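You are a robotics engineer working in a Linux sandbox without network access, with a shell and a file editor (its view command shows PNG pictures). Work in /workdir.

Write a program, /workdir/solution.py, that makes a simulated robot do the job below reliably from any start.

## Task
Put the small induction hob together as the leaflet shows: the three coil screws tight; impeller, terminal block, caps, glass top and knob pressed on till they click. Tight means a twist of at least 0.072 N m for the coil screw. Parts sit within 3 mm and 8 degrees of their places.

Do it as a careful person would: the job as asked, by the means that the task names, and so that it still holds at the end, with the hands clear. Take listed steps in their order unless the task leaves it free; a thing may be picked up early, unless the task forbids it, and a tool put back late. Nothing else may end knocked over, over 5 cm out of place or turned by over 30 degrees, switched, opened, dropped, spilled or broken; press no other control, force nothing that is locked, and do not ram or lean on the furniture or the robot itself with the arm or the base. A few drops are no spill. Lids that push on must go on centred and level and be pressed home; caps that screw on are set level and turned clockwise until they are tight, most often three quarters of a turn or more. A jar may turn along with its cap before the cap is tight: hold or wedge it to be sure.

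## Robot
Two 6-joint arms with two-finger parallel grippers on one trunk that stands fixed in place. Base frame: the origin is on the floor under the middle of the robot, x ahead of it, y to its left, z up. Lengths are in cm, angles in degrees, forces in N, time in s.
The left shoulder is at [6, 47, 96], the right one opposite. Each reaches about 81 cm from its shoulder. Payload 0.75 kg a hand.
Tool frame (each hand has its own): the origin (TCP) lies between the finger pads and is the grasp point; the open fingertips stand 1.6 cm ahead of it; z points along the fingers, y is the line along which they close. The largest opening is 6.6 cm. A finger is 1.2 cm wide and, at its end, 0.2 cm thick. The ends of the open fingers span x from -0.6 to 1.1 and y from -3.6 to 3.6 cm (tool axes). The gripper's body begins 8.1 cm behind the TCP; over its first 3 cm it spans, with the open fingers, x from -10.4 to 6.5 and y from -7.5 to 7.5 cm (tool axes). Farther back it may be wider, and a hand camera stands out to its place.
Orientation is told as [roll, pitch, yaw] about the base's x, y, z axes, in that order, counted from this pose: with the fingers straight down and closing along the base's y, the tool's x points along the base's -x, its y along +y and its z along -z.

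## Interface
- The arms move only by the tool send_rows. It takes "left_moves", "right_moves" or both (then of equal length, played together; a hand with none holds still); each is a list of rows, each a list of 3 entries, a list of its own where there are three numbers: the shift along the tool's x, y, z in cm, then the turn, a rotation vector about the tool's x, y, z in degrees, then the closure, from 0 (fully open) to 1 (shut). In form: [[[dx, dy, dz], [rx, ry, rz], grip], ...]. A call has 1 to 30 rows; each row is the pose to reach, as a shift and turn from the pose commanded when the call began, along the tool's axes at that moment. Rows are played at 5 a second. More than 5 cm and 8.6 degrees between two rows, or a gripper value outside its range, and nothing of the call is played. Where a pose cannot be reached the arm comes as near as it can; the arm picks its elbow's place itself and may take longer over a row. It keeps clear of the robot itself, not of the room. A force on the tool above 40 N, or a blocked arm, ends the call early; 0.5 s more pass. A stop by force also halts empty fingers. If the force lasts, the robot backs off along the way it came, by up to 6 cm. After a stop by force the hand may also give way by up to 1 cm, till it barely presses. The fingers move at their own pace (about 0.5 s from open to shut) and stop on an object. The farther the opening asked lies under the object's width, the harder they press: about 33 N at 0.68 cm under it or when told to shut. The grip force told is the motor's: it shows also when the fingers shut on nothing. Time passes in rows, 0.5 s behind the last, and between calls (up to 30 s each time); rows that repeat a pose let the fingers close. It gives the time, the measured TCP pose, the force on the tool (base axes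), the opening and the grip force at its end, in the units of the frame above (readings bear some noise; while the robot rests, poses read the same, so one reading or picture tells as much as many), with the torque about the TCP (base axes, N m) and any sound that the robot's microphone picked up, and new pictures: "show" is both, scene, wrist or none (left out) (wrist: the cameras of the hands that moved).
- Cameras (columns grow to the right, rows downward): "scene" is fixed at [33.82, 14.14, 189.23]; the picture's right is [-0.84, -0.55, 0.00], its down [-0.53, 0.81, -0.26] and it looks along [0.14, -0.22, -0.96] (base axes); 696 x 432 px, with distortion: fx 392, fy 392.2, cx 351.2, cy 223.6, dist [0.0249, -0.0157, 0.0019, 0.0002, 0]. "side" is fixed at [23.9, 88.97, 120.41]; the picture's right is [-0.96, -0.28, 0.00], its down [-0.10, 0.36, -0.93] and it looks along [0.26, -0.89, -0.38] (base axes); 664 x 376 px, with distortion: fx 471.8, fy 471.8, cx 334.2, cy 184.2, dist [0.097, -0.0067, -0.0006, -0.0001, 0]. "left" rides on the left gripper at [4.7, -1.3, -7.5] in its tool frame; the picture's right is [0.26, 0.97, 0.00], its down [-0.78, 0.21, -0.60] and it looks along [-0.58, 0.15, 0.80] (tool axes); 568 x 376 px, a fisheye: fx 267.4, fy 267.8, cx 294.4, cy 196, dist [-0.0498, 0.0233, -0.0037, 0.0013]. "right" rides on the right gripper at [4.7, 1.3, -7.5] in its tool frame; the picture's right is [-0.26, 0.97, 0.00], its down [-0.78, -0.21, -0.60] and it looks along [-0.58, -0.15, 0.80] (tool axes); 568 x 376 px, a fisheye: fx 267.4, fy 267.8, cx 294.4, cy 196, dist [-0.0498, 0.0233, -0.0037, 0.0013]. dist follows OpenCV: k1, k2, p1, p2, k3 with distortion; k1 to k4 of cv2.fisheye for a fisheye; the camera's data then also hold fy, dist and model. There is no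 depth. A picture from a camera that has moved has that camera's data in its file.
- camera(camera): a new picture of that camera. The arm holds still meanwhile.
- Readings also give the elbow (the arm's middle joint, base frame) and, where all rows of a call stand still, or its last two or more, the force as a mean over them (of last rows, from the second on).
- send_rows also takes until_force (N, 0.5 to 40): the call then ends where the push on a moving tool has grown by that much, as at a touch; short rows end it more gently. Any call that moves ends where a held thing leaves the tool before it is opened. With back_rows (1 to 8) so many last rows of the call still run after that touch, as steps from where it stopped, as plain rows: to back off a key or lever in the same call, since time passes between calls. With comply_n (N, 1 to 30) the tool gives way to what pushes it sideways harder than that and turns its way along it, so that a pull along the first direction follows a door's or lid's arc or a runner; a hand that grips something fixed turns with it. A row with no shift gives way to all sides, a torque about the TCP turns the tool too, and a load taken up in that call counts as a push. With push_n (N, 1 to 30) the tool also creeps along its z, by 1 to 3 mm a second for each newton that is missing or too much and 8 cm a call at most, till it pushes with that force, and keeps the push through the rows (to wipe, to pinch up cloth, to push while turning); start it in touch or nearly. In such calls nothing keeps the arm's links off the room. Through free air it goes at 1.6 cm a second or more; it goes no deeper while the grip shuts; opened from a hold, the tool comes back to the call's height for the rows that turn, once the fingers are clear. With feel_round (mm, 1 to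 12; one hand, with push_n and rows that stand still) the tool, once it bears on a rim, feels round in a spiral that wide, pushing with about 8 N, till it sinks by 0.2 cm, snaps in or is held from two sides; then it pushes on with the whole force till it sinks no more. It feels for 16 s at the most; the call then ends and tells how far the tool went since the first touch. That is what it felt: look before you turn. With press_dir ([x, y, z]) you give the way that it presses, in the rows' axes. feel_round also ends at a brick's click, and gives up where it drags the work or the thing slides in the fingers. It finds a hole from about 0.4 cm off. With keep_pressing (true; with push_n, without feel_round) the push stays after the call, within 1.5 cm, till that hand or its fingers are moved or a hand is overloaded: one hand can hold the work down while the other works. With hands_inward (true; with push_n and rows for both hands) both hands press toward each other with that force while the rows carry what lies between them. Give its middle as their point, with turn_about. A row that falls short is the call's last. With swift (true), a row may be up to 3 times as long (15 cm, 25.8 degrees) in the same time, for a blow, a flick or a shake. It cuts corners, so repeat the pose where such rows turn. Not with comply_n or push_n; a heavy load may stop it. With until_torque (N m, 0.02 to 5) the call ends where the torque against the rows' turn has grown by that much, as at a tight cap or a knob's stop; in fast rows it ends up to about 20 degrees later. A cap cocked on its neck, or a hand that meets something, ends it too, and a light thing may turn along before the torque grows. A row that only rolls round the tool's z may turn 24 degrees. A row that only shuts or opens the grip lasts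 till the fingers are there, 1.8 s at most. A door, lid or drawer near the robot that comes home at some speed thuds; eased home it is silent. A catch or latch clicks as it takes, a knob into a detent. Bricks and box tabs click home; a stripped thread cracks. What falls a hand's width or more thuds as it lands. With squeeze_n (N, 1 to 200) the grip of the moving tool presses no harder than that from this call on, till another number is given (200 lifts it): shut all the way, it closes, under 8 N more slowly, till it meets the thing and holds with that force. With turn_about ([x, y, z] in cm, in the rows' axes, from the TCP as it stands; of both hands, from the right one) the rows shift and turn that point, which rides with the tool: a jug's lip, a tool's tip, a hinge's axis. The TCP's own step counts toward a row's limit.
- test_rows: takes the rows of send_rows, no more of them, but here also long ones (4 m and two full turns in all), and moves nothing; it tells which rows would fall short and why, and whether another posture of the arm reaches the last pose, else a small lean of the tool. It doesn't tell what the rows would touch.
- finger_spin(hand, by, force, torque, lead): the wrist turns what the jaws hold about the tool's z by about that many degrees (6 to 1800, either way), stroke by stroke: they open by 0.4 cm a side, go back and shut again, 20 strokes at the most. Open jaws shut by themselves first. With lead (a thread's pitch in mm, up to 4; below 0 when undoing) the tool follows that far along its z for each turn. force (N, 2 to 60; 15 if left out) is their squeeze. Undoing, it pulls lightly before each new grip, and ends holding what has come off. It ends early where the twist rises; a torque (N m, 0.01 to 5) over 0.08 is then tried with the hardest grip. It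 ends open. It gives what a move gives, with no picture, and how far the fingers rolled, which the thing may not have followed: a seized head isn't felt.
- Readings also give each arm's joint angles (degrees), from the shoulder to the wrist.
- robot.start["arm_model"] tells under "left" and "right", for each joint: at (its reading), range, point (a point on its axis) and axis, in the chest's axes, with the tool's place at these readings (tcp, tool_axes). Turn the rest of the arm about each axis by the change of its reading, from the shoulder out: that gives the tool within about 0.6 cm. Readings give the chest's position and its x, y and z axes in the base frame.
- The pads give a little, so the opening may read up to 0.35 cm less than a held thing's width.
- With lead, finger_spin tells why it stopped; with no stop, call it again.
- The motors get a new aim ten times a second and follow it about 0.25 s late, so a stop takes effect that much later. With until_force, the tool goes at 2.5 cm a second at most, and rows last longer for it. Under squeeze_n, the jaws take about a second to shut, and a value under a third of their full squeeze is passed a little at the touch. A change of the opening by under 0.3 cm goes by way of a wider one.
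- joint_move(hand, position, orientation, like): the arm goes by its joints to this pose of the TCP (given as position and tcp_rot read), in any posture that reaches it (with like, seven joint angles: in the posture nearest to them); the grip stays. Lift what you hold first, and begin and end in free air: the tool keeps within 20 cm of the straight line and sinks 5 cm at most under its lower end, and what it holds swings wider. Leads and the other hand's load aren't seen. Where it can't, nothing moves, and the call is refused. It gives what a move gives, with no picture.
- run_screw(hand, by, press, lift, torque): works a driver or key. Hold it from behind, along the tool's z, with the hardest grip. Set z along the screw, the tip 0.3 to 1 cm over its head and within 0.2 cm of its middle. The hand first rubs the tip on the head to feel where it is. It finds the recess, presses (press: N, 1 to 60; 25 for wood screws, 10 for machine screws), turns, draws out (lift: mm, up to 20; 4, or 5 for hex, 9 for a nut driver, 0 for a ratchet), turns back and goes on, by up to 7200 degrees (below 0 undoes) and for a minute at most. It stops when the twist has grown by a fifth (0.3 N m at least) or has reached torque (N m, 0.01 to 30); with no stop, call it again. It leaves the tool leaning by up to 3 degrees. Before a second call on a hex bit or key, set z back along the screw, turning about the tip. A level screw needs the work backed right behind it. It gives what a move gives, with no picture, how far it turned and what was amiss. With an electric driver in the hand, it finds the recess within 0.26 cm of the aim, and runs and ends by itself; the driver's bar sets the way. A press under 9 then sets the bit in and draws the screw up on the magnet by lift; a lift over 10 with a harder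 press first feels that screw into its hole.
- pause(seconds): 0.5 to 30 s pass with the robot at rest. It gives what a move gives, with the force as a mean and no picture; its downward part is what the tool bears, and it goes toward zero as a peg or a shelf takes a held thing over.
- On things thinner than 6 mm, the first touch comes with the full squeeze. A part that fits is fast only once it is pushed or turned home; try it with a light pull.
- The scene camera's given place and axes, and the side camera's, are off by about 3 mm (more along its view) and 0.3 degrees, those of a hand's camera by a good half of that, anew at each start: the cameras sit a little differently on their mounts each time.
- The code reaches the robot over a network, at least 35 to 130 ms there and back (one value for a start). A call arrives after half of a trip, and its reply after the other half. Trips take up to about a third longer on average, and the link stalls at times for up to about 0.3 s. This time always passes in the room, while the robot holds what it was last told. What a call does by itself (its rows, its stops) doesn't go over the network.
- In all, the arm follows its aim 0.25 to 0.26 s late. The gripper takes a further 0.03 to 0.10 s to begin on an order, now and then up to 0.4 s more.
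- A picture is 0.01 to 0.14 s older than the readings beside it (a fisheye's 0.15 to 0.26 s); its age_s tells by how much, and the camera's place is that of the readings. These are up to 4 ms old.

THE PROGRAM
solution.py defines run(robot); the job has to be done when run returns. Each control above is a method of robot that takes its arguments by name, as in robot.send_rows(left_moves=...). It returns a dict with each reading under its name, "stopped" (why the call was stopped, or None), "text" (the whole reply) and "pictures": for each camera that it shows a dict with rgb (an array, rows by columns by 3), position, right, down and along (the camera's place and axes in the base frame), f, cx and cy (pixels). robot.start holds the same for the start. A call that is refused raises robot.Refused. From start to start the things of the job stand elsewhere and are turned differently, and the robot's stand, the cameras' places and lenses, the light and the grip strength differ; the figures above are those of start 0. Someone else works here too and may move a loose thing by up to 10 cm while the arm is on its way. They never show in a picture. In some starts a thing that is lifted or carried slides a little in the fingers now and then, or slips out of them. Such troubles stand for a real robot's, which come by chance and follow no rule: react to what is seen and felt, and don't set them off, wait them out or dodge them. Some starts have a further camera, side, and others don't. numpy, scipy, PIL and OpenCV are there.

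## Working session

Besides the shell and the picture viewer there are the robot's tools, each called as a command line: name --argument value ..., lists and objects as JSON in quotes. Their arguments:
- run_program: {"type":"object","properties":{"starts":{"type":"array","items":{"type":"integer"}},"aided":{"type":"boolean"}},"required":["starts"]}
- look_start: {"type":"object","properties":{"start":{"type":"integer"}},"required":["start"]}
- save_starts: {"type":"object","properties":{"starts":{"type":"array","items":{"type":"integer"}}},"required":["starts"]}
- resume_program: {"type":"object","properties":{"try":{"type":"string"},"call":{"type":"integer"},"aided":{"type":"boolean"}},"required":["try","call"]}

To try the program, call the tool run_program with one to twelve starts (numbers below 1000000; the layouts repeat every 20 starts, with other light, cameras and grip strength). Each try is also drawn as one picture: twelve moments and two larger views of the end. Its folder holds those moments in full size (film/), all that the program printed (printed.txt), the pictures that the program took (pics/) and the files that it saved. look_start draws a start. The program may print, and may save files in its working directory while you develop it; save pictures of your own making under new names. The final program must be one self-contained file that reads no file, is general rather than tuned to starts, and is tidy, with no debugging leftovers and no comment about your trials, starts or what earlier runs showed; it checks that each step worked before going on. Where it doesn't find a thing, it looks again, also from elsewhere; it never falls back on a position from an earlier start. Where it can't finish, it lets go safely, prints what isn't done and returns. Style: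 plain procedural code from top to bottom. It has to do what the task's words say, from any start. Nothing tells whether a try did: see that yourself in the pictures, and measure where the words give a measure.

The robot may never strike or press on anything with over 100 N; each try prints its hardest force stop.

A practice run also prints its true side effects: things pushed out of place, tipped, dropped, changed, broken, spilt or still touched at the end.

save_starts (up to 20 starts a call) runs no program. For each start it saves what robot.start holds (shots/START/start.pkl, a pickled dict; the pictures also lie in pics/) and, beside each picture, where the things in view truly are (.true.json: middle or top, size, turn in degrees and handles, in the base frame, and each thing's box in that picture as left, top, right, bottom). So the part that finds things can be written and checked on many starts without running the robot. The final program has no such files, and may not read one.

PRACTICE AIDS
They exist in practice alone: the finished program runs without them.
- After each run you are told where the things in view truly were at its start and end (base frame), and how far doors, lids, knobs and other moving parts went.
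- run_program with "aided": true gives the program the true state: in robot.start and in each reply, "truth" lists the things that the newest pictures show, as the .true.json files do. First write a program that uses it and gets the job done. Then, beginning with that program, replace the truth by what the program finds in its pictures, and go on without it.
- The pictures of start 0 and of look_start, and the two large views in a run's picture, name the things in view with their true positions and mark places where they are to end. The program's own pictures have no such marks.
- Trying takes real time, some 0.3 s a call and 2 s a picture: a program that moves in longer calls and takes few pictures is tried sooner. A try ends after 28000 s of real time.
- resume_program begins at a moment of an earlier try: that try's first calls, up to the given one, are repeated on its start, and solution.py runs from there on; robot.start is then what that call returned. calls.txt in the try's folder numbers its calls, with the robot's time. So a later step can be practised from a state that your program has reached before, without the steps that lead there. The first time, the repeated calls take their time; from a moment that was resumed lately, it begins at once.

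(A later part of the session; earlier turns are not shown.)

```bash
cd /workdir && cat src/c_arm.py
```

```text
# ----------------------------------------------------------------------------
# Arms: kinematics, errors of the readings, and moves through the joints' friction
# ----------------------------------------------------------------------------

UPPER_ARM = (5.955, 0.0, 30.0)
FOREARM = 30.0
HAND = 19.97
REACH = 59.6
DOWN = np.diag([-1.0, 1.0, -1.0, 1.0])
FINGERTIP = np.array([0.24, 0.0, 1.58])

# Lead of the command over the reading, for a joint that turns back and one that turns on,
# and its growth as the arm stretches out.
LEAD = np.array([[-0.2, -1.45, -0.85, -0.2, -0.2, -0.3], [0.2, -0.1, 0.1, 0.2, 0.15, 0.3]])
LEAD_GROWTH = np.array([[0, -0.95, -0.35, 0, 0, 0], [0, -0.2, 0.15, 0, 0, 0]])

# N cm per degree that a joint is held back from its command.
STIFFNESS = np.array([140, 420, 460, 55, 100, 30])

# Waist and elbow answer small commands worst.
STICKY = [0, 2]

arms = {}
link = SimpleNamespace(robot=None, time=0.0, clicks=0, pops=0)


class Setback(Exception):
    """A step did not come off."""


def forward(arm, q):
    elbow = shift(*arm.shoulder) @ turn(z=q[0]) @ turn(y=q[1]) @ shift(*UPPER_ARM) @ turn(y=q[2])
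    return elbow @ shift(z=FOREARM) @ turn(z=q[3]) @ turn(y=q[4]) @ turn(z=q[5]) @ shift(z=HAND)


def wrist_of(arm, pose):
    """The wrist's place at true poses of the tool, counted from the shoulder."""
    return pose[..., :3, 3] - HAND * pose[..., :3, 2] - arm.shoulder - arm.errors[6:9]


def joints_for(arm, pose):
    wrist, upper = pose[:3, 3] - HAND * pose[:3, 2] - arm.shoulder, norm(UPPER_ARM)
    crank = bearing(UPPER_ARM[::-2])
    cosine = (wrist @ wrist - upper ** 2 - FOREARM ** 2) / (2 * upper * FOREARM)
    bend = np.degrees(np.arccos(np.clip(cosine, -1, 1)))
    waist = bearing(wrist)
    pitch = bearing((wrist[2], norm(wrist[:2]))) - bearing(polar(FOREARM, bend) + (upper, 0))
    hand = (turn(z=waist) @ turn(y=pitch + bend)).T @ pose
    return np.array([waist, pitch - crank, bend + crank, bearing(hand[:, 2]), tilt_of(hand),
                     bearing((-hand[2, 0], hand[2, 1]))])


def true_pose(arm, q):
    """Where the tool truly is at these joint readings."""
    return shift(*arm.errors[6:9]) @ forward(arm, q + arm.errors[:6])


def reading_for(arm, pose):
    """The joint readings at which the tool truly has this pose."""
    return joints_for(arm, shift(*-arm.errors[6:9]) @ pose) - arm.errors[:6]


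def within_reach(arm, pose):
    """The pose, drawn toward the shoulder as far as it has to be."""
    wrist = wrist_of(arm, pose)
    excess = norm(wrist[:2]) - np.sqrt(REACH ** 2 - wrist[2] ** 2)
    return shift(*polar(-max(excess, 0), bearing(wrist))) @ pose


def tip_of(pose):
    return pose[..., :3, :3] @ FINGERTIP + pose[..., :3, 3]


def pose_read(reply, hand):
    pose = shift(*reply[hand + "_position"])
    pose[:3, :3] = Rotation.from_euler("xyz", reply[hand + "_tcp_rot"], degrees=True).as_matrix()
    return pose @ DOWN


def take_readings(reply):
    link.time = reply["time"]
    link.clicks += "snap" in reply["text"]
    link.pops += " pop" in reply["text"]
    for hand, arm in arms.items():
        arm.q = joints_for(arm, pose_read(reply, hand))
        arm.pose = true_pose(arm, arm.q)
        arm.gap = reply[hand + "_finger_gap"]
        arm.grip_force = reply[hand + "_gripper_force"]
        arm.force = np.array(reply.get(hand + "_mean force", reply[hand + "_ft_force"]))


def connect(robot):
    link.robot = robot
    for hand in ("left", "right"):
        shoulder = np.round(robot.start["chest position"], 1) + robot.start["arm_model"][hand]["point"][1]
        arms[hand] = SimpleNamespace(name=hand, shoulder=shoulder, errors=np.zeros(15), grip=0.0, load=np.zeros(3),
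                                     command=None, held=None, lead_fix=np.zeros((2, 6)),
                                     mount=inv(pose_read(robot.start, hand)) @ given_pose(robot.start["pictures"][hand]))
    take_readings(robot.start)


def lead_to(arm, q):
    """The joint command that brings the arm to these readings against its friction and its load."""
    arm.edge = np.clip(arm.edge + (q - arm.aim) / 0.06, 0, 1)
    arm.aim = q
    stretch = (norm(wrist_of(arm, forward(arm, q))[:2]) - 35) / 20
    back, on = LEAD + stretch * LEAD_GROWTH + arm.lead_fix
    command = q + back + (on - back) * arm.edge
    if arm.load.any():
        levers = np.degrees([tip_of(forward(arm, q + step)) - tip_of(forward(arm, q)) for step in np.eye(6)])
        command += levers @ arm.load / STIFFNESS
    return command


def regain(arm):
    """Make the commanded pose known again, as it is not at first and after a stop."""
    if arm.command is None:
        arm.aim, arm.edge = arm.q, np.full(6, 0.5)
        command = forward(arm, lead_to(arm, arm.q))
        angles = Rotation.from_matrix((command @ DOWN)[:3, :3]).as_euler("xyz", degrees=True)
        take_readings(link.robot.joint_move(hand=arm.name, position=command[:3, 3].tolist(), orientation=angles.tolist()))
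        arm.command = command


def aimed(arm):
    """The true pose that the arm was last sent to."""
    regain(arm)
    return true_pose(arm, arm.aim)


def follow(paths, **options):
    """Play lists of true poses, about one row each, with one hand or both; gives the last reply."""
    moving = [arms[hand] for hand in paths]
    for arm in moving:
        regain(arm)
    rows = [[arm.command for arm in moving]]
    for poses in zip(*paths.values()):
        last = rows[-1]
        steps = np.array([six_of(inv(start) @ forward(arm, lead_to(arm, reading_for(arm, pose))))
                          for arm, start, pose in zip(moving, last, poses)])
        count = int((norm(steps.reshape(-1, 2, 3), axis=2) / (4.7, 8.3)).max()) + 1
        rows += [[start @ nudge(step * (i + 1) / count) for start, step in zip(last, steps)] for i in range(count)]
    for chunk in np.array_split(rows[1:], np.ceil((len(rows) - 1) / 24)):
        moves = {}
        for arm, poses in zip(moving, chunk.swapaxes(0, 1)):
            steps = [six_of(inv(arm.command) @ pose).round(2) for pose in poses]
            moves[arm.name + "_moves"] = [[step[:3].tolist(), step[3:].tolist(), arm.grip] for step in steps]
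            arm.command = arm.command @ nudge(steps[-1])
        reply = link.robot.send_rows(**moves, **options)
        take_readings(reply)
        if reply["stopped"] or "out of reach" in reply["text"]:
            for arm in moving:
                arm.command = None
            raise Setback(reply["stopped"] or "out of reach")
    return reply


def easing(length):
    """Shares of a way that is so many full rows long, with ever shorter rows at its end."""
    left, step = [0.0], 0.08
    while left[-1] + 1.2 * step < length:
        left.append(left[-1] + step)
        step = min(2.3 * step, 1)
    return 1 - np.array(left[::-1]) / max(length, 1e-6)


def way_between(arm, start, goal, step):
    """Poses along which the wrist goes straight in plan, the tool climbs evenly and its roll stays clear of the stops."""
    ends = []
    for end in (start, goal):
        heading = bearing(wrist_of(arm, end))
        lean = polar(tilt_of(end @ DOWN), bearing(end[:, 2]) - 90)
        yaw = yaw_of(turn(*-lean) @ end @ DOWN)
        ends.append(np.r_[carry(end, (0, 0, -HAND))[:2], end[2, 3], lean, heading + wrap(yaw - heading)])
    change = ends[1] - ends[0]
    poses = []
    for share in easing(max(norm((goal - start)[:3, 3]) / step, norm(change[3:]) / 7.5)):
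        x, y, z, *lean, yaw = ends[0] + share * change
        pose = shift(x, y) @ turn(*lean) @ turn(z=yaw) @ DOWN @ shift(z=HAND)
        poses.append(within_reach(arm, shift(z=z - pose[2, 3]) @ pose))
    return poses


def go(arm, pose, step=3.0):
    follow({arm.name: way_between(arm, aimed(arm), pose, step)})


def go_through(stops, step=3.0):
    """Take one hand or both, in step, through equally many poses."""
    paths = {hand: [aimed(arms[hand])] for hand in stops}
    for goals in zip(*stops.values()):
        ways = [way_between(arms[hand], paths[hand][-1], goal, step) for hand, goal in zip(stops, goals)]
        count = max(map(len, ways))
        for hand, way in zip(stops, ways):
            paths[hand] += way + way[-1:] * (count - len(way))
    follow({hand: path[1:] for hand, path in paths.items()})


def stay(arm, rows=1, **options):
    return follow({arm.name: [aimed(arm)] * rows}, **options)


def roll(arm, by, step=22.5, **options):
    """Roll the wrist alone, clockwise as seen from behind; gives whether the torque stopped it."""
    angles = np.linspace(0, by, max(int(np.ceil(abs(by) / step)), 1) + 1)[1:].tolist()
    reply = link.robot.send_rows(**{arm.name + "_moves": [[[0, 0, 0], [0, 0, angle], arm.grip] for angle in angles]}, **options)
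    take_readings(reply)
    arm.aim = arm.aim + (0, 0, 0, 0, 0, by)
    arm.command = None if reply["stopped"] else arm.command @ turn(z=by)
    if reply["stopped"] and "torque grew" not in reply["stopped"]:
        raise Setback(reply["stopped"])
    return bool(reply["stopped"])


def working_point(arm, pose):
    """The foot of what the hand holds, or else its fingertips, at this pose of the tool."""
    return tip_of(pose) if arm.held is None else (pose @ arm.held)[:3, 3]


def miss(arm, pose):
    """How far the working point is from where this pose has it."""
    return working_point(arm, arm.pose) - working_point(arm, pose)


def learn_lead(arm):
    """After a move through free air: correct the lead by what the joints that were to turn fell short."""
    short = np.clip(arm.aim - arm.q, -0.8, 0.8) * (abs(arm.edge - 0.5) > 0.05)
    arm.lead_fix = np.clip(0.97 * arm.lead_fix + short * (0.2 + 0.4 * np.array([1 - arm.edge, arm.edge])), -1.5, 1.5)
    arm.aim = arm.q


def creep(arm, pose):
    """Make a short move in which the hand tilts a little about its working point, so that the sticky joints can rest."""
    pivot = shift(*working_point(arm, pose))

    def tilted(angles):
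        return pivot @ turn(*angles) @ inv(pivot) @ pose

    angles = least_squares(lambda angles: (reading_for(arm, tilted(angles)) - arm.aim)[STICKY], (0, 0)).x
    arm.edge[STICKY] = 0.5
    follow({arm.name: [tilted(angles.clip(-2, 2))]})


def home_in(arm, pose, heights):
    """Come down through free air to these heights over a pose, correcting on the way."""
    for height in heights:
        learn_lead(arm)
        creep(arm, shift(z=height) @ pose)
    for tolerance in (0.08, 0.1, 0.12):
        if norm(miss(arm, shift(z=heights[-1]) @ pose) * (1, 1, 0.2 if heights[-1] else 0.6)) > tolerance:
            learn_lead(arm)
            creep(arm, shift(z=heights[-1]) @ pose)


def lower(arm, pose, start):
    """Go down toward a pose in short steps till something bears the hand; gives how far above the pose that is."""
    give = max(norm(wrist_of(arm, pose)) / 85, 0.5) ** 2
    for height in np.arange(start, -1.3, -0.3):
        creep(arm, shift(z=height) @ pose)
        if miss(arm, pose)[2] > height + give:
            break
    note("lowered", height, miss(arm, pose), arm.force)
    return miss(arm, pose)[2]


def closure(gap):
    return float(np.clip(1 - gap / 6.58, 0, 1))


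def set_gap(hands, gap, force=200):
    for arm in hands:
        arm.grip = closure(gap)
    follow({arm.name: [aimed(arm)] * 2 for arm in hands}, squeeze_n=force)


def hand_at(tip, yaw, lean=0.0):
    """Tool pose with the fingertips at a point, its camera facing along yaw, leaning that way."""
    return shift(*tip) @ turn(z=yaw) @ turn(y=-lean) @ DOWN @ shift(*-FINGERTIP)
```

```bash
cd /workdir && cat src/d_vision.py src/e_survey.py
```

```text
# ----------------------------------------------------------------------------
# Pictures: cameras, edges, and fitting shapes to them
# ----------------------------------------------------------------------------

# Sections of a finger in the tool's frame: z, least and most x, least and most y beyond the opening.
FINGER = np.array([[1.58, -0.36, 0.83, 0, 0.28], [-3.0, -2.05, 1.87, 0.4, 2.15], [-3.6, -2.3, 2.0, 0.5, 2.6],
                   [-4.5, -2.65, 2.7, 0.55, 2.7], [-5.3, -2.9, 2.7, 0.55, 2.7], [-6.0, -3.0, 2.0, 0.55, 2.7]])

# How far each error of an arm may lie off: its joints, its stand, the camera's place and turn.
ERROR_SPREAD = np.array([0.7, 0.6, 0.5, 2.3, 1.7, 2.6, 0.5, 0.3, 0.25] + [0.17] * 3 + [0.2] * 3)

# How far a thing that stands on the board may lie off: shift and turn.
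FLAT = np.array([0.3, 0.3, 0.02, 0.01, 0.01, 3])


def finger_sections(gap, heights):
    """Corner points of both fingers, by side, height and corner."""
    bounds = [np.interp(-heights, -FINGER[:, 0], column) for column in FINGER.T[1:]]
    corners = np.array([[x, gap / 2 + y, heights] for x in bounds[:2] for y in bounds[2:]]).transpose(2, 0, 1)
    return np.array([corners, corners * (1, -1, 1)])


def given_pose(picture):
    pose = shift(*picture["position"])
    pose[:3, :3] = Rotation.from_matrix(np.transpose([picture[key] for key in ("right", "down", "along")])).as_matrix()
    return pose


def place_view(view):
    """Set a hand camera's pose by its arm's readings and errors."""
    errors = view.arm.errors
    view.tool.pose = true_pose(view.arm, view.q)
    view.pose = view.tool.pose @ shift(*errors[9:12]) @ view.arm.mount @ turn(*errors[12:])


def project(view, points):
    lens, k = view.lens, view.lens["dist"]
    x, y, z = np.moveaxis(carry(inv(view.pose), points), -1, 0)
    if lens["model"] == "fisheye":
        radius = np.hypot(x, y) + 1e-9
        angle = np.arctan2(radius, z)
        scale = angle * np.polyval([*k[::-1], 1], angle * angle) / radius
        u, v = x * scale, y * scale
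    else:
        x, y = x / z, y / z
        square = x * x + y * y
        scale = np.polyval([k[4], k[1], k[0], 1], np.minimum(square, 2))
        u = x * scale + 2 * k[2] * x * y + k[3] * (square + 2 * x * x)
        v = y * scale + 2 * k[3] * x * y + k[2] * (square + 2 * y * y)
    return np.stack([lens["f"] * u + lens["cx"], lens["fy"] * v + lens["cy"]], -1)


def sample(image, pixels, method=cv2.INTER_LINEAR):
    return cv2.remap(image, pixels.astype(np.float32), None, method)


def mask_view(view):
    """Mark the pixels that show neither the picture's rim nor the fingers."""
    rows, columns = np.indices(view.image.shape[:2])
    free = np.ones(rows.shape, np.uint8)
    if view.arm:
        free[np.hypot(columns - view.lens["cx"], rows - view.lens["cy"]) > 1.02 * view.lens["f"]] = 0
        for finger in project(view, carry(view.tool.pose, finger_sections(view.gap + 0.2, np.linspace(1.8, -8, 21)))):
            for pair in zip(finger, finger[1:]):
                cv2.fillConvexPoly(free, cv2.convexHull(np.vstack(pair).round().astype(np.int32)), 0)
    view.free = cv2.erode(free, np.ones((5, 5)), borderValue=0).astype(np.float32)


def view_of(picture, arm=None):
    image = cv2.GaussianBlur(np.asarray(picture["rgb"], np.float32) / 128, (0, 0), 0.6)
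    slopes = cv2.Scharr(image, -1, 1, 0) / 32, cv2.Scharr(image, -1, 0, 1) / 32
    ridges = ((slopes[0] + 1j * slopes[1]) ** 2).sum(-1)
    ridges /= cv2.dilate(abs(ridges), np.ones((3, 3))) + 0.025 ** 2
    view = SimpleNamespace(lens=picture, image=image, arm=arm, pose=given_pose(picture), slopes=slopes,
                           ridges=np.dstack([ridges.real, ridges.imag]))
    if arm:
        view.q, view.gap, view.tool = arm.q, arm.gap, SimpleNamespace()
        place_view(view)
    mask_view(view)
    return view


def look(arm=None):
    """A new picture from a hand's camera or, with no arm, from the scene camera."""
    if arm:
        return view_of(stay(arm, show="wrist")["pictures"][arm.name], arm)
    return view_of(link.robot.camera(camera="scene")["pictures"]["scene"])


def sighting(view, thing, others=()):
    """A view, a thing, and those of its edges that the view should show."""
    eye = carry(inv(thing.pose), view.pose[:3, 3])
    edges = edges_of(thing.shape, eye)
    edges = edges[sample(view.free, project(view, carry(thing.pose, edges[None, :, :3])))[0] > 0.9]
    edges = edges[~hidden_by(thing.shape, edges[:, :3], eye, -0.03)]
    for other in others:
        if other is not thing:
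            to_other = inv(other.pose) @ thing.pose
            edges = edges[~hidden_by(other.shape, carry(to_other, edges[:, :3]), carry(to_other, eye), -0.03)]
    return view, thing, edges


def finger_sighting(view):
    """The edges of the open fingers, which tell how the camera sits on the hand."""
    edges = []
    for side in (1, -1):
        inner = view.gap / 2 + 0.105
        for start, end, count in (((0.76, inner + 0.03, 1.87), (1.825, inner + 1.86, -3.03), 25),
                                  ((-0.29, inner, 1.87), (-1.205, inner, -3.03), 25),
                                  ((-0.1, inner, 1.87), (0.76, inner, 1.87), 7)):
            start, end = np.array([start, end]) * (1, side, 1)
            edges += [[*(start + share * (end - start)), *(end - start) / count] for share in np.linspace(0.04, 0.8, count)]
    return view, view.tool, np.array(edges)


def edge_motion(view, thing, edges):
    """For each edge point: its pixel, how that moves per nudge of the thing, the way across the edge, and a weight."""
    points = edges[:, None, :3]
    pixels = project(view, carry(thing.pose, points + 1e-3 * np.eye(4, 3)))
    per_shift = (pixels[:, :3] - pixels[:, 3:]) * 1e3
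    along = np.einsum("nij,ni->nj", per_shift, edges[:, 3:])
    length = norm(along, axis=1) + 1e-9
    per_turn = np.radians(np.cross(points, per_shift.swapaxes(1, 2))).swapaxes(1, 2)
    return pixels[:, 3], np.hstack([per_shift, per_turn]), along[:, ::-1] * (1, -1) / length[:, None], np.minimum(length / 4, 1)


def edge_offsets(view, thing, edges, width):
    """For each edge point: pixels moved per nudge of the thing, pixels to the picture's edge, support, weight."""
    pixels, per_nudge, across, weight = edge_motion(view, thing, edges)
    steps = np.arange(-round(2.5 * width + 1), round(2.5 * width + 1) + 0.1, 0.5)
    line = pixels[:, None] + steps[:, None] * across[:, None]
    by_column, by_row = (sample(slope, line, cv2.INTER_CUBIC) for slope in view.slopes)
    a, b = across.T[:, :, None, None]
    strength = ((by_column * a + by_row * b) ** 2).sum(-1)
    clean = np.maximum(strength - 3 * ((by_row * a - by_column * b) ** 2).sum(-1), 0)
    if thing is not getattr(view, "tool", None):
        clean *= sample(view.free, line)
    before, here, after, clean = strength[:, :-2], strength[:, 1:-1], strength[:, 2:], clean[:, 1:-1]
    peak = (here > before) & (here >= after)
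    place = steps[1:-1] + peak * 0.25 * (before - after) / np.minimum(before + after - 2 * here, -1e-12)
    share = peak * clean / (clean + 0.025 ** 2) * np.exp(-0.5 * (place / width) ** 2)
    support = np.minimum(share.sum(1), 1)
    share *= np.sqrt(clean)
    offset = (share * place).sum(1) / (share.sum(1) + 1e-12)
    return np.einsum("nij,nj->ni", per_nudge, across), offset, support, weight


def support_of(sightings):
    """The share of the expected edges that the pictures do show."""
    found = expected = 0.0
    for view, thing, edges in sightings:
        if len(edges):
            _, _, support, weight = edge_offsets(view, thing, edges, 1.2)
            found, expected = found + support @ weight, expected + weight.sum()
    return found / (expected + 1)


def rough_guess(sightings, nudges, stiffness):
    """The numbers that lay the edges best onto the pictures, by random trials that close in on the best ones."""
    terms, normal, total = [], 0.0, 1e-9
    for entry, per_number in zip(sightings, nudges.swapaxes(0, 1)):
        pixels, per_nudge, across, weight = edge_motion(*entry)
        kept = np.diff(np.cumsum(weight).astype(int), prepend=-1) > 0
        motion = np.einsum("ki,nij->knj", per_number, per_nudge[kept]).reshape(len(stiffness), -1)
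        terms.append((entry[0], pixels[kept], motion, polar(1, 2 * bearing(across[kept].T)).T.ravel()))
        normal, total = normal + motion @ motion.T, total + kept.sum()
    chance = np.random.default_rng(0)
    best = np.zeros((20, len(stiffness)))
    for blur in (1e3, 3, 2, 1.2, 0.7):
        scatter = chance.multivariate_normal(0 * stiffness, inv(np.diag(stiffness) / 2 + normal / total / blur ** 2), (60, 20))
        guesses = np.vstack([best[:1], *(best + scatter)])
        merit = -0.5 * guesses ** 2 @ stiffness
        for view, pixels, motion, ways in terms:
            found = sample(view.ridges * view.free[..., None], pixels + (guesses @ motion).reshape(len(guesses), -1, 2))
            merit += found.reshape(len(guesses), -1) @ ways
        best = guesses[np.argsort(-merit)[:20]]
    return best[0]


def adjust(sightings, arrange, spread, widths=(1.5, 1.2, 1, 1), start=None):
    """Find the numbers, each near zero by its spread, for which arrange() lays the edges onto the pictures."""
    sightings = [entry for entry in sightings if len(entry[2])]
    stiffness = np.asarray(spread, float) ** -2
    numbers = 0 * stiffness if start is None else start
    trials = []
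    for change in 1e-4 * np.eye(len(numbers) + 1, len(numbers)):
        arrange(numbers + change)
        trials.append([inv(view.pose) @ thing.pose for view, thing, _ in sightings])
    trials = np.reshape(trials, (len(trials), -1, 4, 4))
    nudges = 1e4 * (inv(trials[-1]) @ trials[:-1])[..., [0, 1, 2, 2, 0, 1], [3, 3, 3, 1, 2, 0]]
    nudges[..., 3:] = np.degrees(nudges[..., 3:])
    if start is None:
        numbers = rough_guess(sightings, nudges, stiffness)
        arrange(numbers)
    for width in widths:
        normal, pull = np.diag(stiffness), -numbers * stiffness
        for i, entry in enumerate(sightings):
            per_nudge, offset, support, weight = edge_offsets(*entry, width)
            per_number = per_nudge @ nudges[:, i].T
            weight = weight * support / (support + 0.3) / (0.5 + width) ** 2
            normal += per_number.T @ (per_number * weight[:, None])
            pull += per_number.T @ (offset * weight)
        numbers += np.linalg.solve(normal, pull)
        arrange(numbers)
    return numbers


def refit(thing, views, spread, others=()):
    """Correct a thing's pose by the pictures; gives the support for it."""
    start = thing.pose

    def arrange(numbers):
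        thing.pose = start @ nudge(numbers)

    sightings = [sighting(view, thing, others) for view in views]
    adjust(sightings, arrange, spread)
    return support_of(sightings)


def grid_of(corner, counts, cell):
    """Points of a level grid."""
    return np.dstack([*np.indices(counts), np.zeros(counts)]) * cell + corner


def plan_view(views, grid, z):
    """What the views show at a level: edges (their doubled direction, as two numbers) and colour."""
    points = cv2.resize(grid, None, fx=0.25, fy=0.25) + (0, 0, z)
    fine = np.dstack(np.indices(grid.shape[:2])[::-1]).astype(np.float32) / 4 - 0.375
    total, weights, ones = np.zeros((5, *grid.shape[:2]), np.float32), 1e-3, np.ones(3, np.float32)
    for view in views:
        steepness = (view.pose[2, 3] - z) / norm(points - view.pose[:3, 3], axis=-1)
        pixels, weight = (cv2.remap(layer.astype(np.float32), fine, None, cv2.INTER_LINEAR, borderMode=cv2.BORDER_REPLICATE)
                          for layer in (project(view, points), steepness ** 4))
        weight *= sample(view.free, pixels)
        colour = sample(view.image, pixels)
        smooth = cv2.GaussianBlur(colour, (0, 0), 0.7) / 32
        a, b = cv2.Scharr(smooth, -1, 0, 1), cv2.Scharr(smooth, -1, 1, 0)
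        edge = np.array([(a * a - b * b) @ ones, (2 * a * b) @ ones])
        total[:2] += edge * (weight / (cv2.magnitude(*edge) + 0.08 ** 2))
        total[2:] += weight * cv2.split(colour)
        weights = weights + weight
    return total / weights


def match(shape, views, middle, reach, yaws, cell):
    """Score a level shape by its top edges at every cell within reach of the middle, for each yaw."""
    above = np.array([0.0, 0.0, 1e3])
    edges = edges_of([solid._replace(use=solid.use.replace("s", "")) for solid in shape], above)
    edges = edges[~hidden_by(shape, edges[:, :3], above, -0.03)]
    lengths = np.cumsum(norm(edges[:, 3:], axis=1))
    edges = edges[np.searchsorted(lengths, np.arange(0, lengths[-1], max(cell, lengths[-1] / 250)))]
    rim = int(norm(edges[:, :2], axis=1).max() / cell) + 2
    nx, ny = (np.ones(2) * reach / cell).astype(int)
    half = np.array([nx, ny]) + rim
    grid = grid_of((*(middle[:2] - half * cell), 0), 2 * half + 1, cell)
    levels = (edges[:, 2] / cell).round().astype(int)
    plans = {level: plan_view(views, grid, middle[2] + level * cell) for level in set(levels)}
    scores = np.zeros((len(yaws), 2 * nx + 1, 2 * ny + 1), np.float32)
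    for score, yaw in zip(scores, yaws):
        corners = (carry(turn(z=yaw), edges[:, :3])[:, :2] / cell).round().astype(int) + rim
        for (i, j), level, (a, b) in zip(corners, levels, polar(-1, 2 * (bearing(edges[:, 3:].T) + yaw)).T.tolist()):
            window = plans[level][:, i:i + 2 * nx + 1, j:j + 2 * ny + 1]
            score += a * window[0] + b * window[1]
    return scores / len(edges), grid[rim:-rim, rim:-rim] + (0, 0, middle[2])


def best_match(shape, views, middle, reach, yaws, cell):
    scores, places = match(shape, views, middle, reach, yaws, cell)
    k, i, j = np.unravel_index(scores.argmax(), scores.shape)
    return scores[k, i, j], shift(*places[i, j]) @ turn(z=yaws[k])


# ----------------------------------------------------------------------------
# Finding things
# ----------------------------------------------------------------------------

bench = SimpleNamespace(board=None, base=None, glass=None, things=[], rests=[], stations={})

# The share of a thing's edges and colour that must be seen for it to count as found.
SURE = 0.38


def thing_at(shape, pose, name=None):
    return SimpleNamespace(name=name, shape=shape, pose=pose)


def level():
    return bench.board.pose[2, 3]


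def rest_pose(arm):
    return hand_at(arm.shoulder + (27, 0, 2), 0)


def find_board(view):
    """The board as the scene camera shows it; the size of the coil's disc tells its height."""
    middle = (arms["left"].shoulder + arms["right"].shoulder) / 2 + (48, 0, 0)
    discs = [best_match(COIL[:1], [view], middle - (0, 0, drop), (30, 60), [0], 0.4) for drop in np.arange(3, 40, 1.5)]
    middle[2] = max(discs, key=lambda disc: disc[0])[1][2, 3] - 1
    rough = best_match(BOARD, [view], middle, 25, np.arange(-90, 90), 0.7)[1]
    boards = [best_match(BOARD, [view], rough[:3, 3] + (0, 0, rise), 4, yaw_of(rough) + np.arange(-2, 2.2, 0.5), 0.35)
              for rise in np.arange(-4, 4.1, 0.5)]
    return thing_at(BOARD, max(boards, key=lambda board: board[0])[1])


def viewpoint(arm, place, swing, height=11):
    """A pose from which a hand's camera sees a place, facing by a swing beside the way from the shoulder."""
    way = place[:2] - arm.shoulder[:2]
    tip = way - polar(6, bearing(way) + swing)
    lean = np.clip((norm(tip) - 48) * 1.5, -10, 14)
    tip = arm.shoulder[:2] + polar(min(norm(tip), 60), bearing(tip))
    return hand_at((*tip, level() + height), bearing(way) + swing, lean)


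def board_viewpoints(arm, swing):
    """Poses from which a hand's camera covers its half of the board, from the outer end inward."""
    side = np.sign(arm.shoulder[1])
    return [viewpoint(arm, carry(bench.board.pose, (x, side * y, 0)), side * swing * (-1) ** number, 11 if number else 17)
            for number, (x, y) in enumerate(((-9, 38), (9, 36), (8, 21), (-9, 24), (-10, 8), (4, 4)))]


def working_viewpoints(arm):
    """Poses over the near side of the board in which the wrist is rolled and leaned as it is at work."""
    side = np.sign(arm.shoulder[1])
    poses = []
    for y, swing, lean in (9, 0, 30), (11, 60, 25), (12, 135, 0), (14, -60, 25), (22, -135, 0), (36, -90, 0):
        place = carry(bench.board.pose, (-9, side * y, 10.5))
        poses.append(hand_at(place, bearing(place - arm.shoulder) - side * swing, lean))
    return poses


def look_from(arm, poses):
    """Pictures from each of these poses above the things."""
    arm.grip = 0.0
    travel({arm.name: poses[0]})
    views = [look(arm)]
    for pose in poses[1:]:
        go(arm, pose)
        views.append(look(arm))
    return views


def look_over(swing=18):
    return [view for arm in arms.values() for view in look_from(arm, board_viewpoints(arm, swing))]


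def features_of(view):
    """Distinct spots in a picture laid flat on the board: their places there, rays and descriptions."""
    cell = 0.13
    corner = (*(view.pose[:2, 3] + 15 * view.pose[:2, 2] - 32), level())
    grid = grid_of(corner, (500, 500), cell)
    pixels = project(view, grid)
    usable = (sample(view.free, pixels) > 0.9) & (norm(grid - view.pose[:3, 3], axis=-1) < 42)
    grey = np.sqrt(sample(view.image, pixels, cv2.INTER_CUBIC).mean(-1).clip(0, 2)) * 180
    spots, descriptions = cv2.SIFT_create(1500, contrastThreshold=0.006).detectAndCompute(
        grey.astype(np.uint8), cv2.erode(usable.astype(np.uint8), np.ones((9, 9))))
    places = np.array([(spot.pt[1], spot.pt[0], 0) for spot in spots]) * cell + corner
    return places, carry(inv(view.pose), places), descriptions


def align_arms(views):
    """Fit the arms' errors so that the rays to each spot that two pictures share meet; gives the spots."""
    features = [features_of(view) for view in views]
    numbers, rays = [], []
    for (i, first), (j, second) in itertools.combinations(enumerate(features), 2):
        near = (cdist(first[0], second[0]) < 8).astype(np.uint8)
        for best, *rest in filter(None, cv2.BFMatcher().knnMatch(first[2], second[2], 2, near)):
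            if rest and best.distance < min(0.7 * rest[0].distance, 220):
                numbers.append((i, j))
                rays.append((first[1][best.queryIdx], second[1][best.trainIdx]))
    numbers, rays = np.transpose(numbers), np.swapaxes(rays, 0, 1)

    def crossings():
        poses = np.array([view.pose for view in views])[numbers]
        (a, b), (u, v) = poses[..., :3, 3], np.einsum("knij,knj->kni", poses[..., :3, :3], rays)
        normal = np.cross(u, v)
        size = norm(normal, axis=1)
        return ((b - a) * normal).sum(1) / size, a + u * ((np.cross(b - a, v) * normal).sum(1) / size ** 2)[:, None]

    def misfit(errors, weights):
        set_errors(errors, views)
        return np.r_[crossings()[0] * weights, errors / np.tile(ERROR_SPREAD, 2)]

    errors = np.r_[arms["left"].errors, arms["right"].errors]
    for scale in (2, 1, 0.5, 0.3, 0.15, 0.1, 0.06, 0.06):
        weights = 1 / np.hypot(scale, crossings()[0])
        errors = least_squares(misfit, errors, args=(weights ** 2 * scale,), method="lm", ftol=1e-2).x
        set_errors(errors, views)
    gaps, spots = crossings()
    heights = spots[abs(gaps) < 0.08, 2]
    votes = (abs(heights - heights[:, None]) < 0.2).sum(1) * np.exp(-0.5 * (heights - level()) ** 2)
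    bench.board.pose[2, 3] = heights[votes.argmax()]


def set_errors(numbers, views):
    for arm, errors in zip(arms.values(), numbers[:30].reshape(2, 15)):
        arm.errors = errors.copy()
    for view in views:
        place_view(view)


def calibrate(views, things, widths):
    """Fit both arms' errors, the board's height and the things' places to all the pictures at once."""
    starts = [thing.pose for thing in things]

    def arrange(numbers):
        set_errors(numbers, views)
        for thing, start, (x, y, yaw) in zip(things, starts, numbers[31:].reshape(-1, 3)):
            thing.pose = start @ shift(x, y, numbers[30]) @ turn(z=yaw)

    numbers = np.r_[arms["left"].errors, arms["right"].errors, np.zeros(1 + 3 * len(things))]
    arrange(numbers)
    for view in views:
        mask_view(view)
    sightings = [sighting(view, thing, things) for view in views for thing in things] + [finger_sighting(view) for view in views]
    adjust(sightings, arrange, np.r_[ERROR_SPREAD, ERROR_SPREAD, np.ones(len(numbers) - 30)], widths, numbers)
    return support_of(sightings)


def blank_out(views, things):
    """Copies of the views in which these things are masked."""
    corners = np.array(list(itertools.product((1, -1), repeat=2)))[:, None]
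    copies = []
    for view in views:
        free = view.free.copy()
        for thing in things:
            for solid in thing.shape:
                plan = corners * (solid.hx - solid.corner, solid.hy - solid.corner) + polar(solid.corner + 0.2, np.arange(0, 360, 20)).T
                plan = np.vstack([carry(turn(z=solid.yaw), np.insert(plan.reshape(-1, 2), 2, 0, axis=1))[:, :2] + solid[:2], outline(solid)[0]])
                points = carry(thing.pose, np.vstack([np.insert(plan, 2, z, axis=1) for z in (solid.z0, solid.z1)]))
                points = points[(points - view.pose[:3, 3]) @ view.pose[:3, 2] > 0]
                if len(points):
                    cv2.fillConvexPoly(free, cv2.convexHull(project(view, points).round().astype(np.int32)), 0)
        copies.append(SimpleNamespace(**{**vars(view), "free": free}))
    return copies


def tint_map(tint, views, places, height):
    """How well the colour at a height above each place fits a tint, from 0 to 1."""
    board = np.dstack(plan_view(views, places[::4, ::4] * (1, 1, 0), level())[2:])
    board = np.median(board[board.min(-1) >= min(0.1, board.min(-1).max())], axis=0)
    colour = cv2.blur(np.dstack(plan_view(views, places, height)[2:]), (3, 3))
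    return np.clip(np.log((colour + 0.02) / (board + 0.02)) @ tint, 0, 1)


def nearest_views(views, place, count=5):
    """The views that show a place from closest by."""
    def remoteness(view):
        return norm(view.pose[:3, 3] - place) + 20 * (1 - sample(view.free, project(view, place[None, None]))[0, 0])

    return sorted(views, key=remoteness)[:count]


def find(name, shape, views, middle, reach, feet, count):
    """The likeliest poses for things of a kind that stand within reach of the middle, at one of these heights."""
    kind = KINDS[name]
    size = max(norm(solid[:2]) + max(solid.hx, solid.hy) for solid in shape if "t" in solid.use)
    cell = min(0.08 + 0.03 * size, 0.4)
    yaws = np.linspace(0, kind.period, int(np.radians(kind.period) * size / cell / 1.5) + 1, endpoint=False)
    guesses = []
    for foot in feet:
        scores, places = match(shape, views, np.r_[middle[:2], level() + foot], reach, yaws, cell)
        fit = np.ones(places.shape[:2])
        if kind.tint:
            fit = 0.4 + 0.6 * tint_map(kind.tint, views, places, shape[0].z1)
        best = scores.max(0) * fit
        for _ in range(3 + count):
            i, j = np.unravel_index(best.argmax(), best.shape)
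            for flip in (0, kind.period / 2) if name in ("base", "fan frame") else (0,):
                thing = thing_at(shape, shift(*places[i, j]) @ turn(z=yaws[scores[:, i, j].argmax()] + flip))
                support = refit(thing, nearest_views(views, places[i, j]), FLAT * (1, 1, 1, 1, 1, bool(kind.period) + 1e-4))
                guesses.append((0.6 * support * fit[i, j] + 0.4 * best[i, j], thing.pose))
            best[norm(places - places[i, j], axis=-1) < 1.2] = -1
    guesses.sort(key=lambda guess: -guess[0])
    note("find", name, np.array([sureness for sureness, _ in guesses[:count + 1]]), *[pose[:3, 3] for _, pose in guesses[:count]])
    return [pose for sureness, pose in guesses[:count] if sureness > SURE]


def locate(things, views):
    """Find things on the board, kind by kind, each in what the earlier ones leave in view; gives those that are missing."""
    missing = []
    for name, alike in itertools.groupby(things, lambda thing: thing.name):
        alike = list(alike)
        reach = abs(bench.board.pose[:2, :2]) @ BOARD[0][2:4] - 1.2
        poses = find(name, alike[0].shape, views, bench.board.pose[:3, 3], reach, KINDS[name].feet, len(alike))
        for thing, pose in zip(alike, poses):
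            thing.pose = pose
        missing += alike[len(poses):]
        views = blank_out(views, alike[:len(poses)])
    return missing


def locate_surely(things, views):
    """Find things in these views and, if need be, in more from elsewhere."""
    for swing in (-18, 45):
        if not locate(things, views):
            return
        views += look_over(swing)
    missing = locate(things, views)
    if missing:
        raise Setback(f"the {missing[0].name} is nowhere to be seen")


def square_up():
    """Of the turns at which a part looks the same, take the one nearest to how the base was laid out."""
    for thing in bench.things:
        period, askew = KINDS[thing.name].period, yaw_of(inv(bench.home) @ thing.pose)
        thing.pose = thing.pose @ turn(z=(wrap(askew, period) if period else 0) - askew)


def survey():
    """Look the board over with all cameras, learn the arms' errors, and find every thing."""
    for arm in arms.values():
        go_through({arm.name: [shift(z=4) @ aimed(arm), rest_pose(arm)]})
    bench.board = find_board(look())
    views = [view for arm in arms.values() for view in look_from(arm, board_viewpoints(arm, 18) + working_viewpoints(arm))]
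    align_arms(views)
    yaws = yaw_of(bench.board.pose) + np.arange(-1.5, 1.6, 0.5)
    bench.board.pose = best_match(BOARD, views, bench.board.pose[:3, 3], 2.5, yaws, 0.3)[1]
    things = [thing_at(kind.shape, None, name) for name, kind in KINDS.items() for _ in range(COUNTS.get(name, 1))]
    locate_surely(things[:3], views)
    for widths in (5, 5, 4, 4, 3, 3, 2, 2, 1.5, 1.5, 1), (2, 2, 1.5, 1.5, 1, 1, 1):
        calibrate(views, [bench.board, *things[:3]], widths)
    locate_surely(things, views)
    calibrate(views, [bench.board, *things], (2, 1.5, 1, 1))
    bench.things = things
    bench.glass, bench.base, bench.driver = (thing for thing in things if thing.name in ("glass top", "base", "screwdriver"))
    bench.home, bench.driver_home = bench.base.pose, bench.driver.pose
    square_up()
    bench.rests = [thing_at(KINDS[thing.name].rest, thing.pose) for thing in things if KINDS[thing.name].rest]
```

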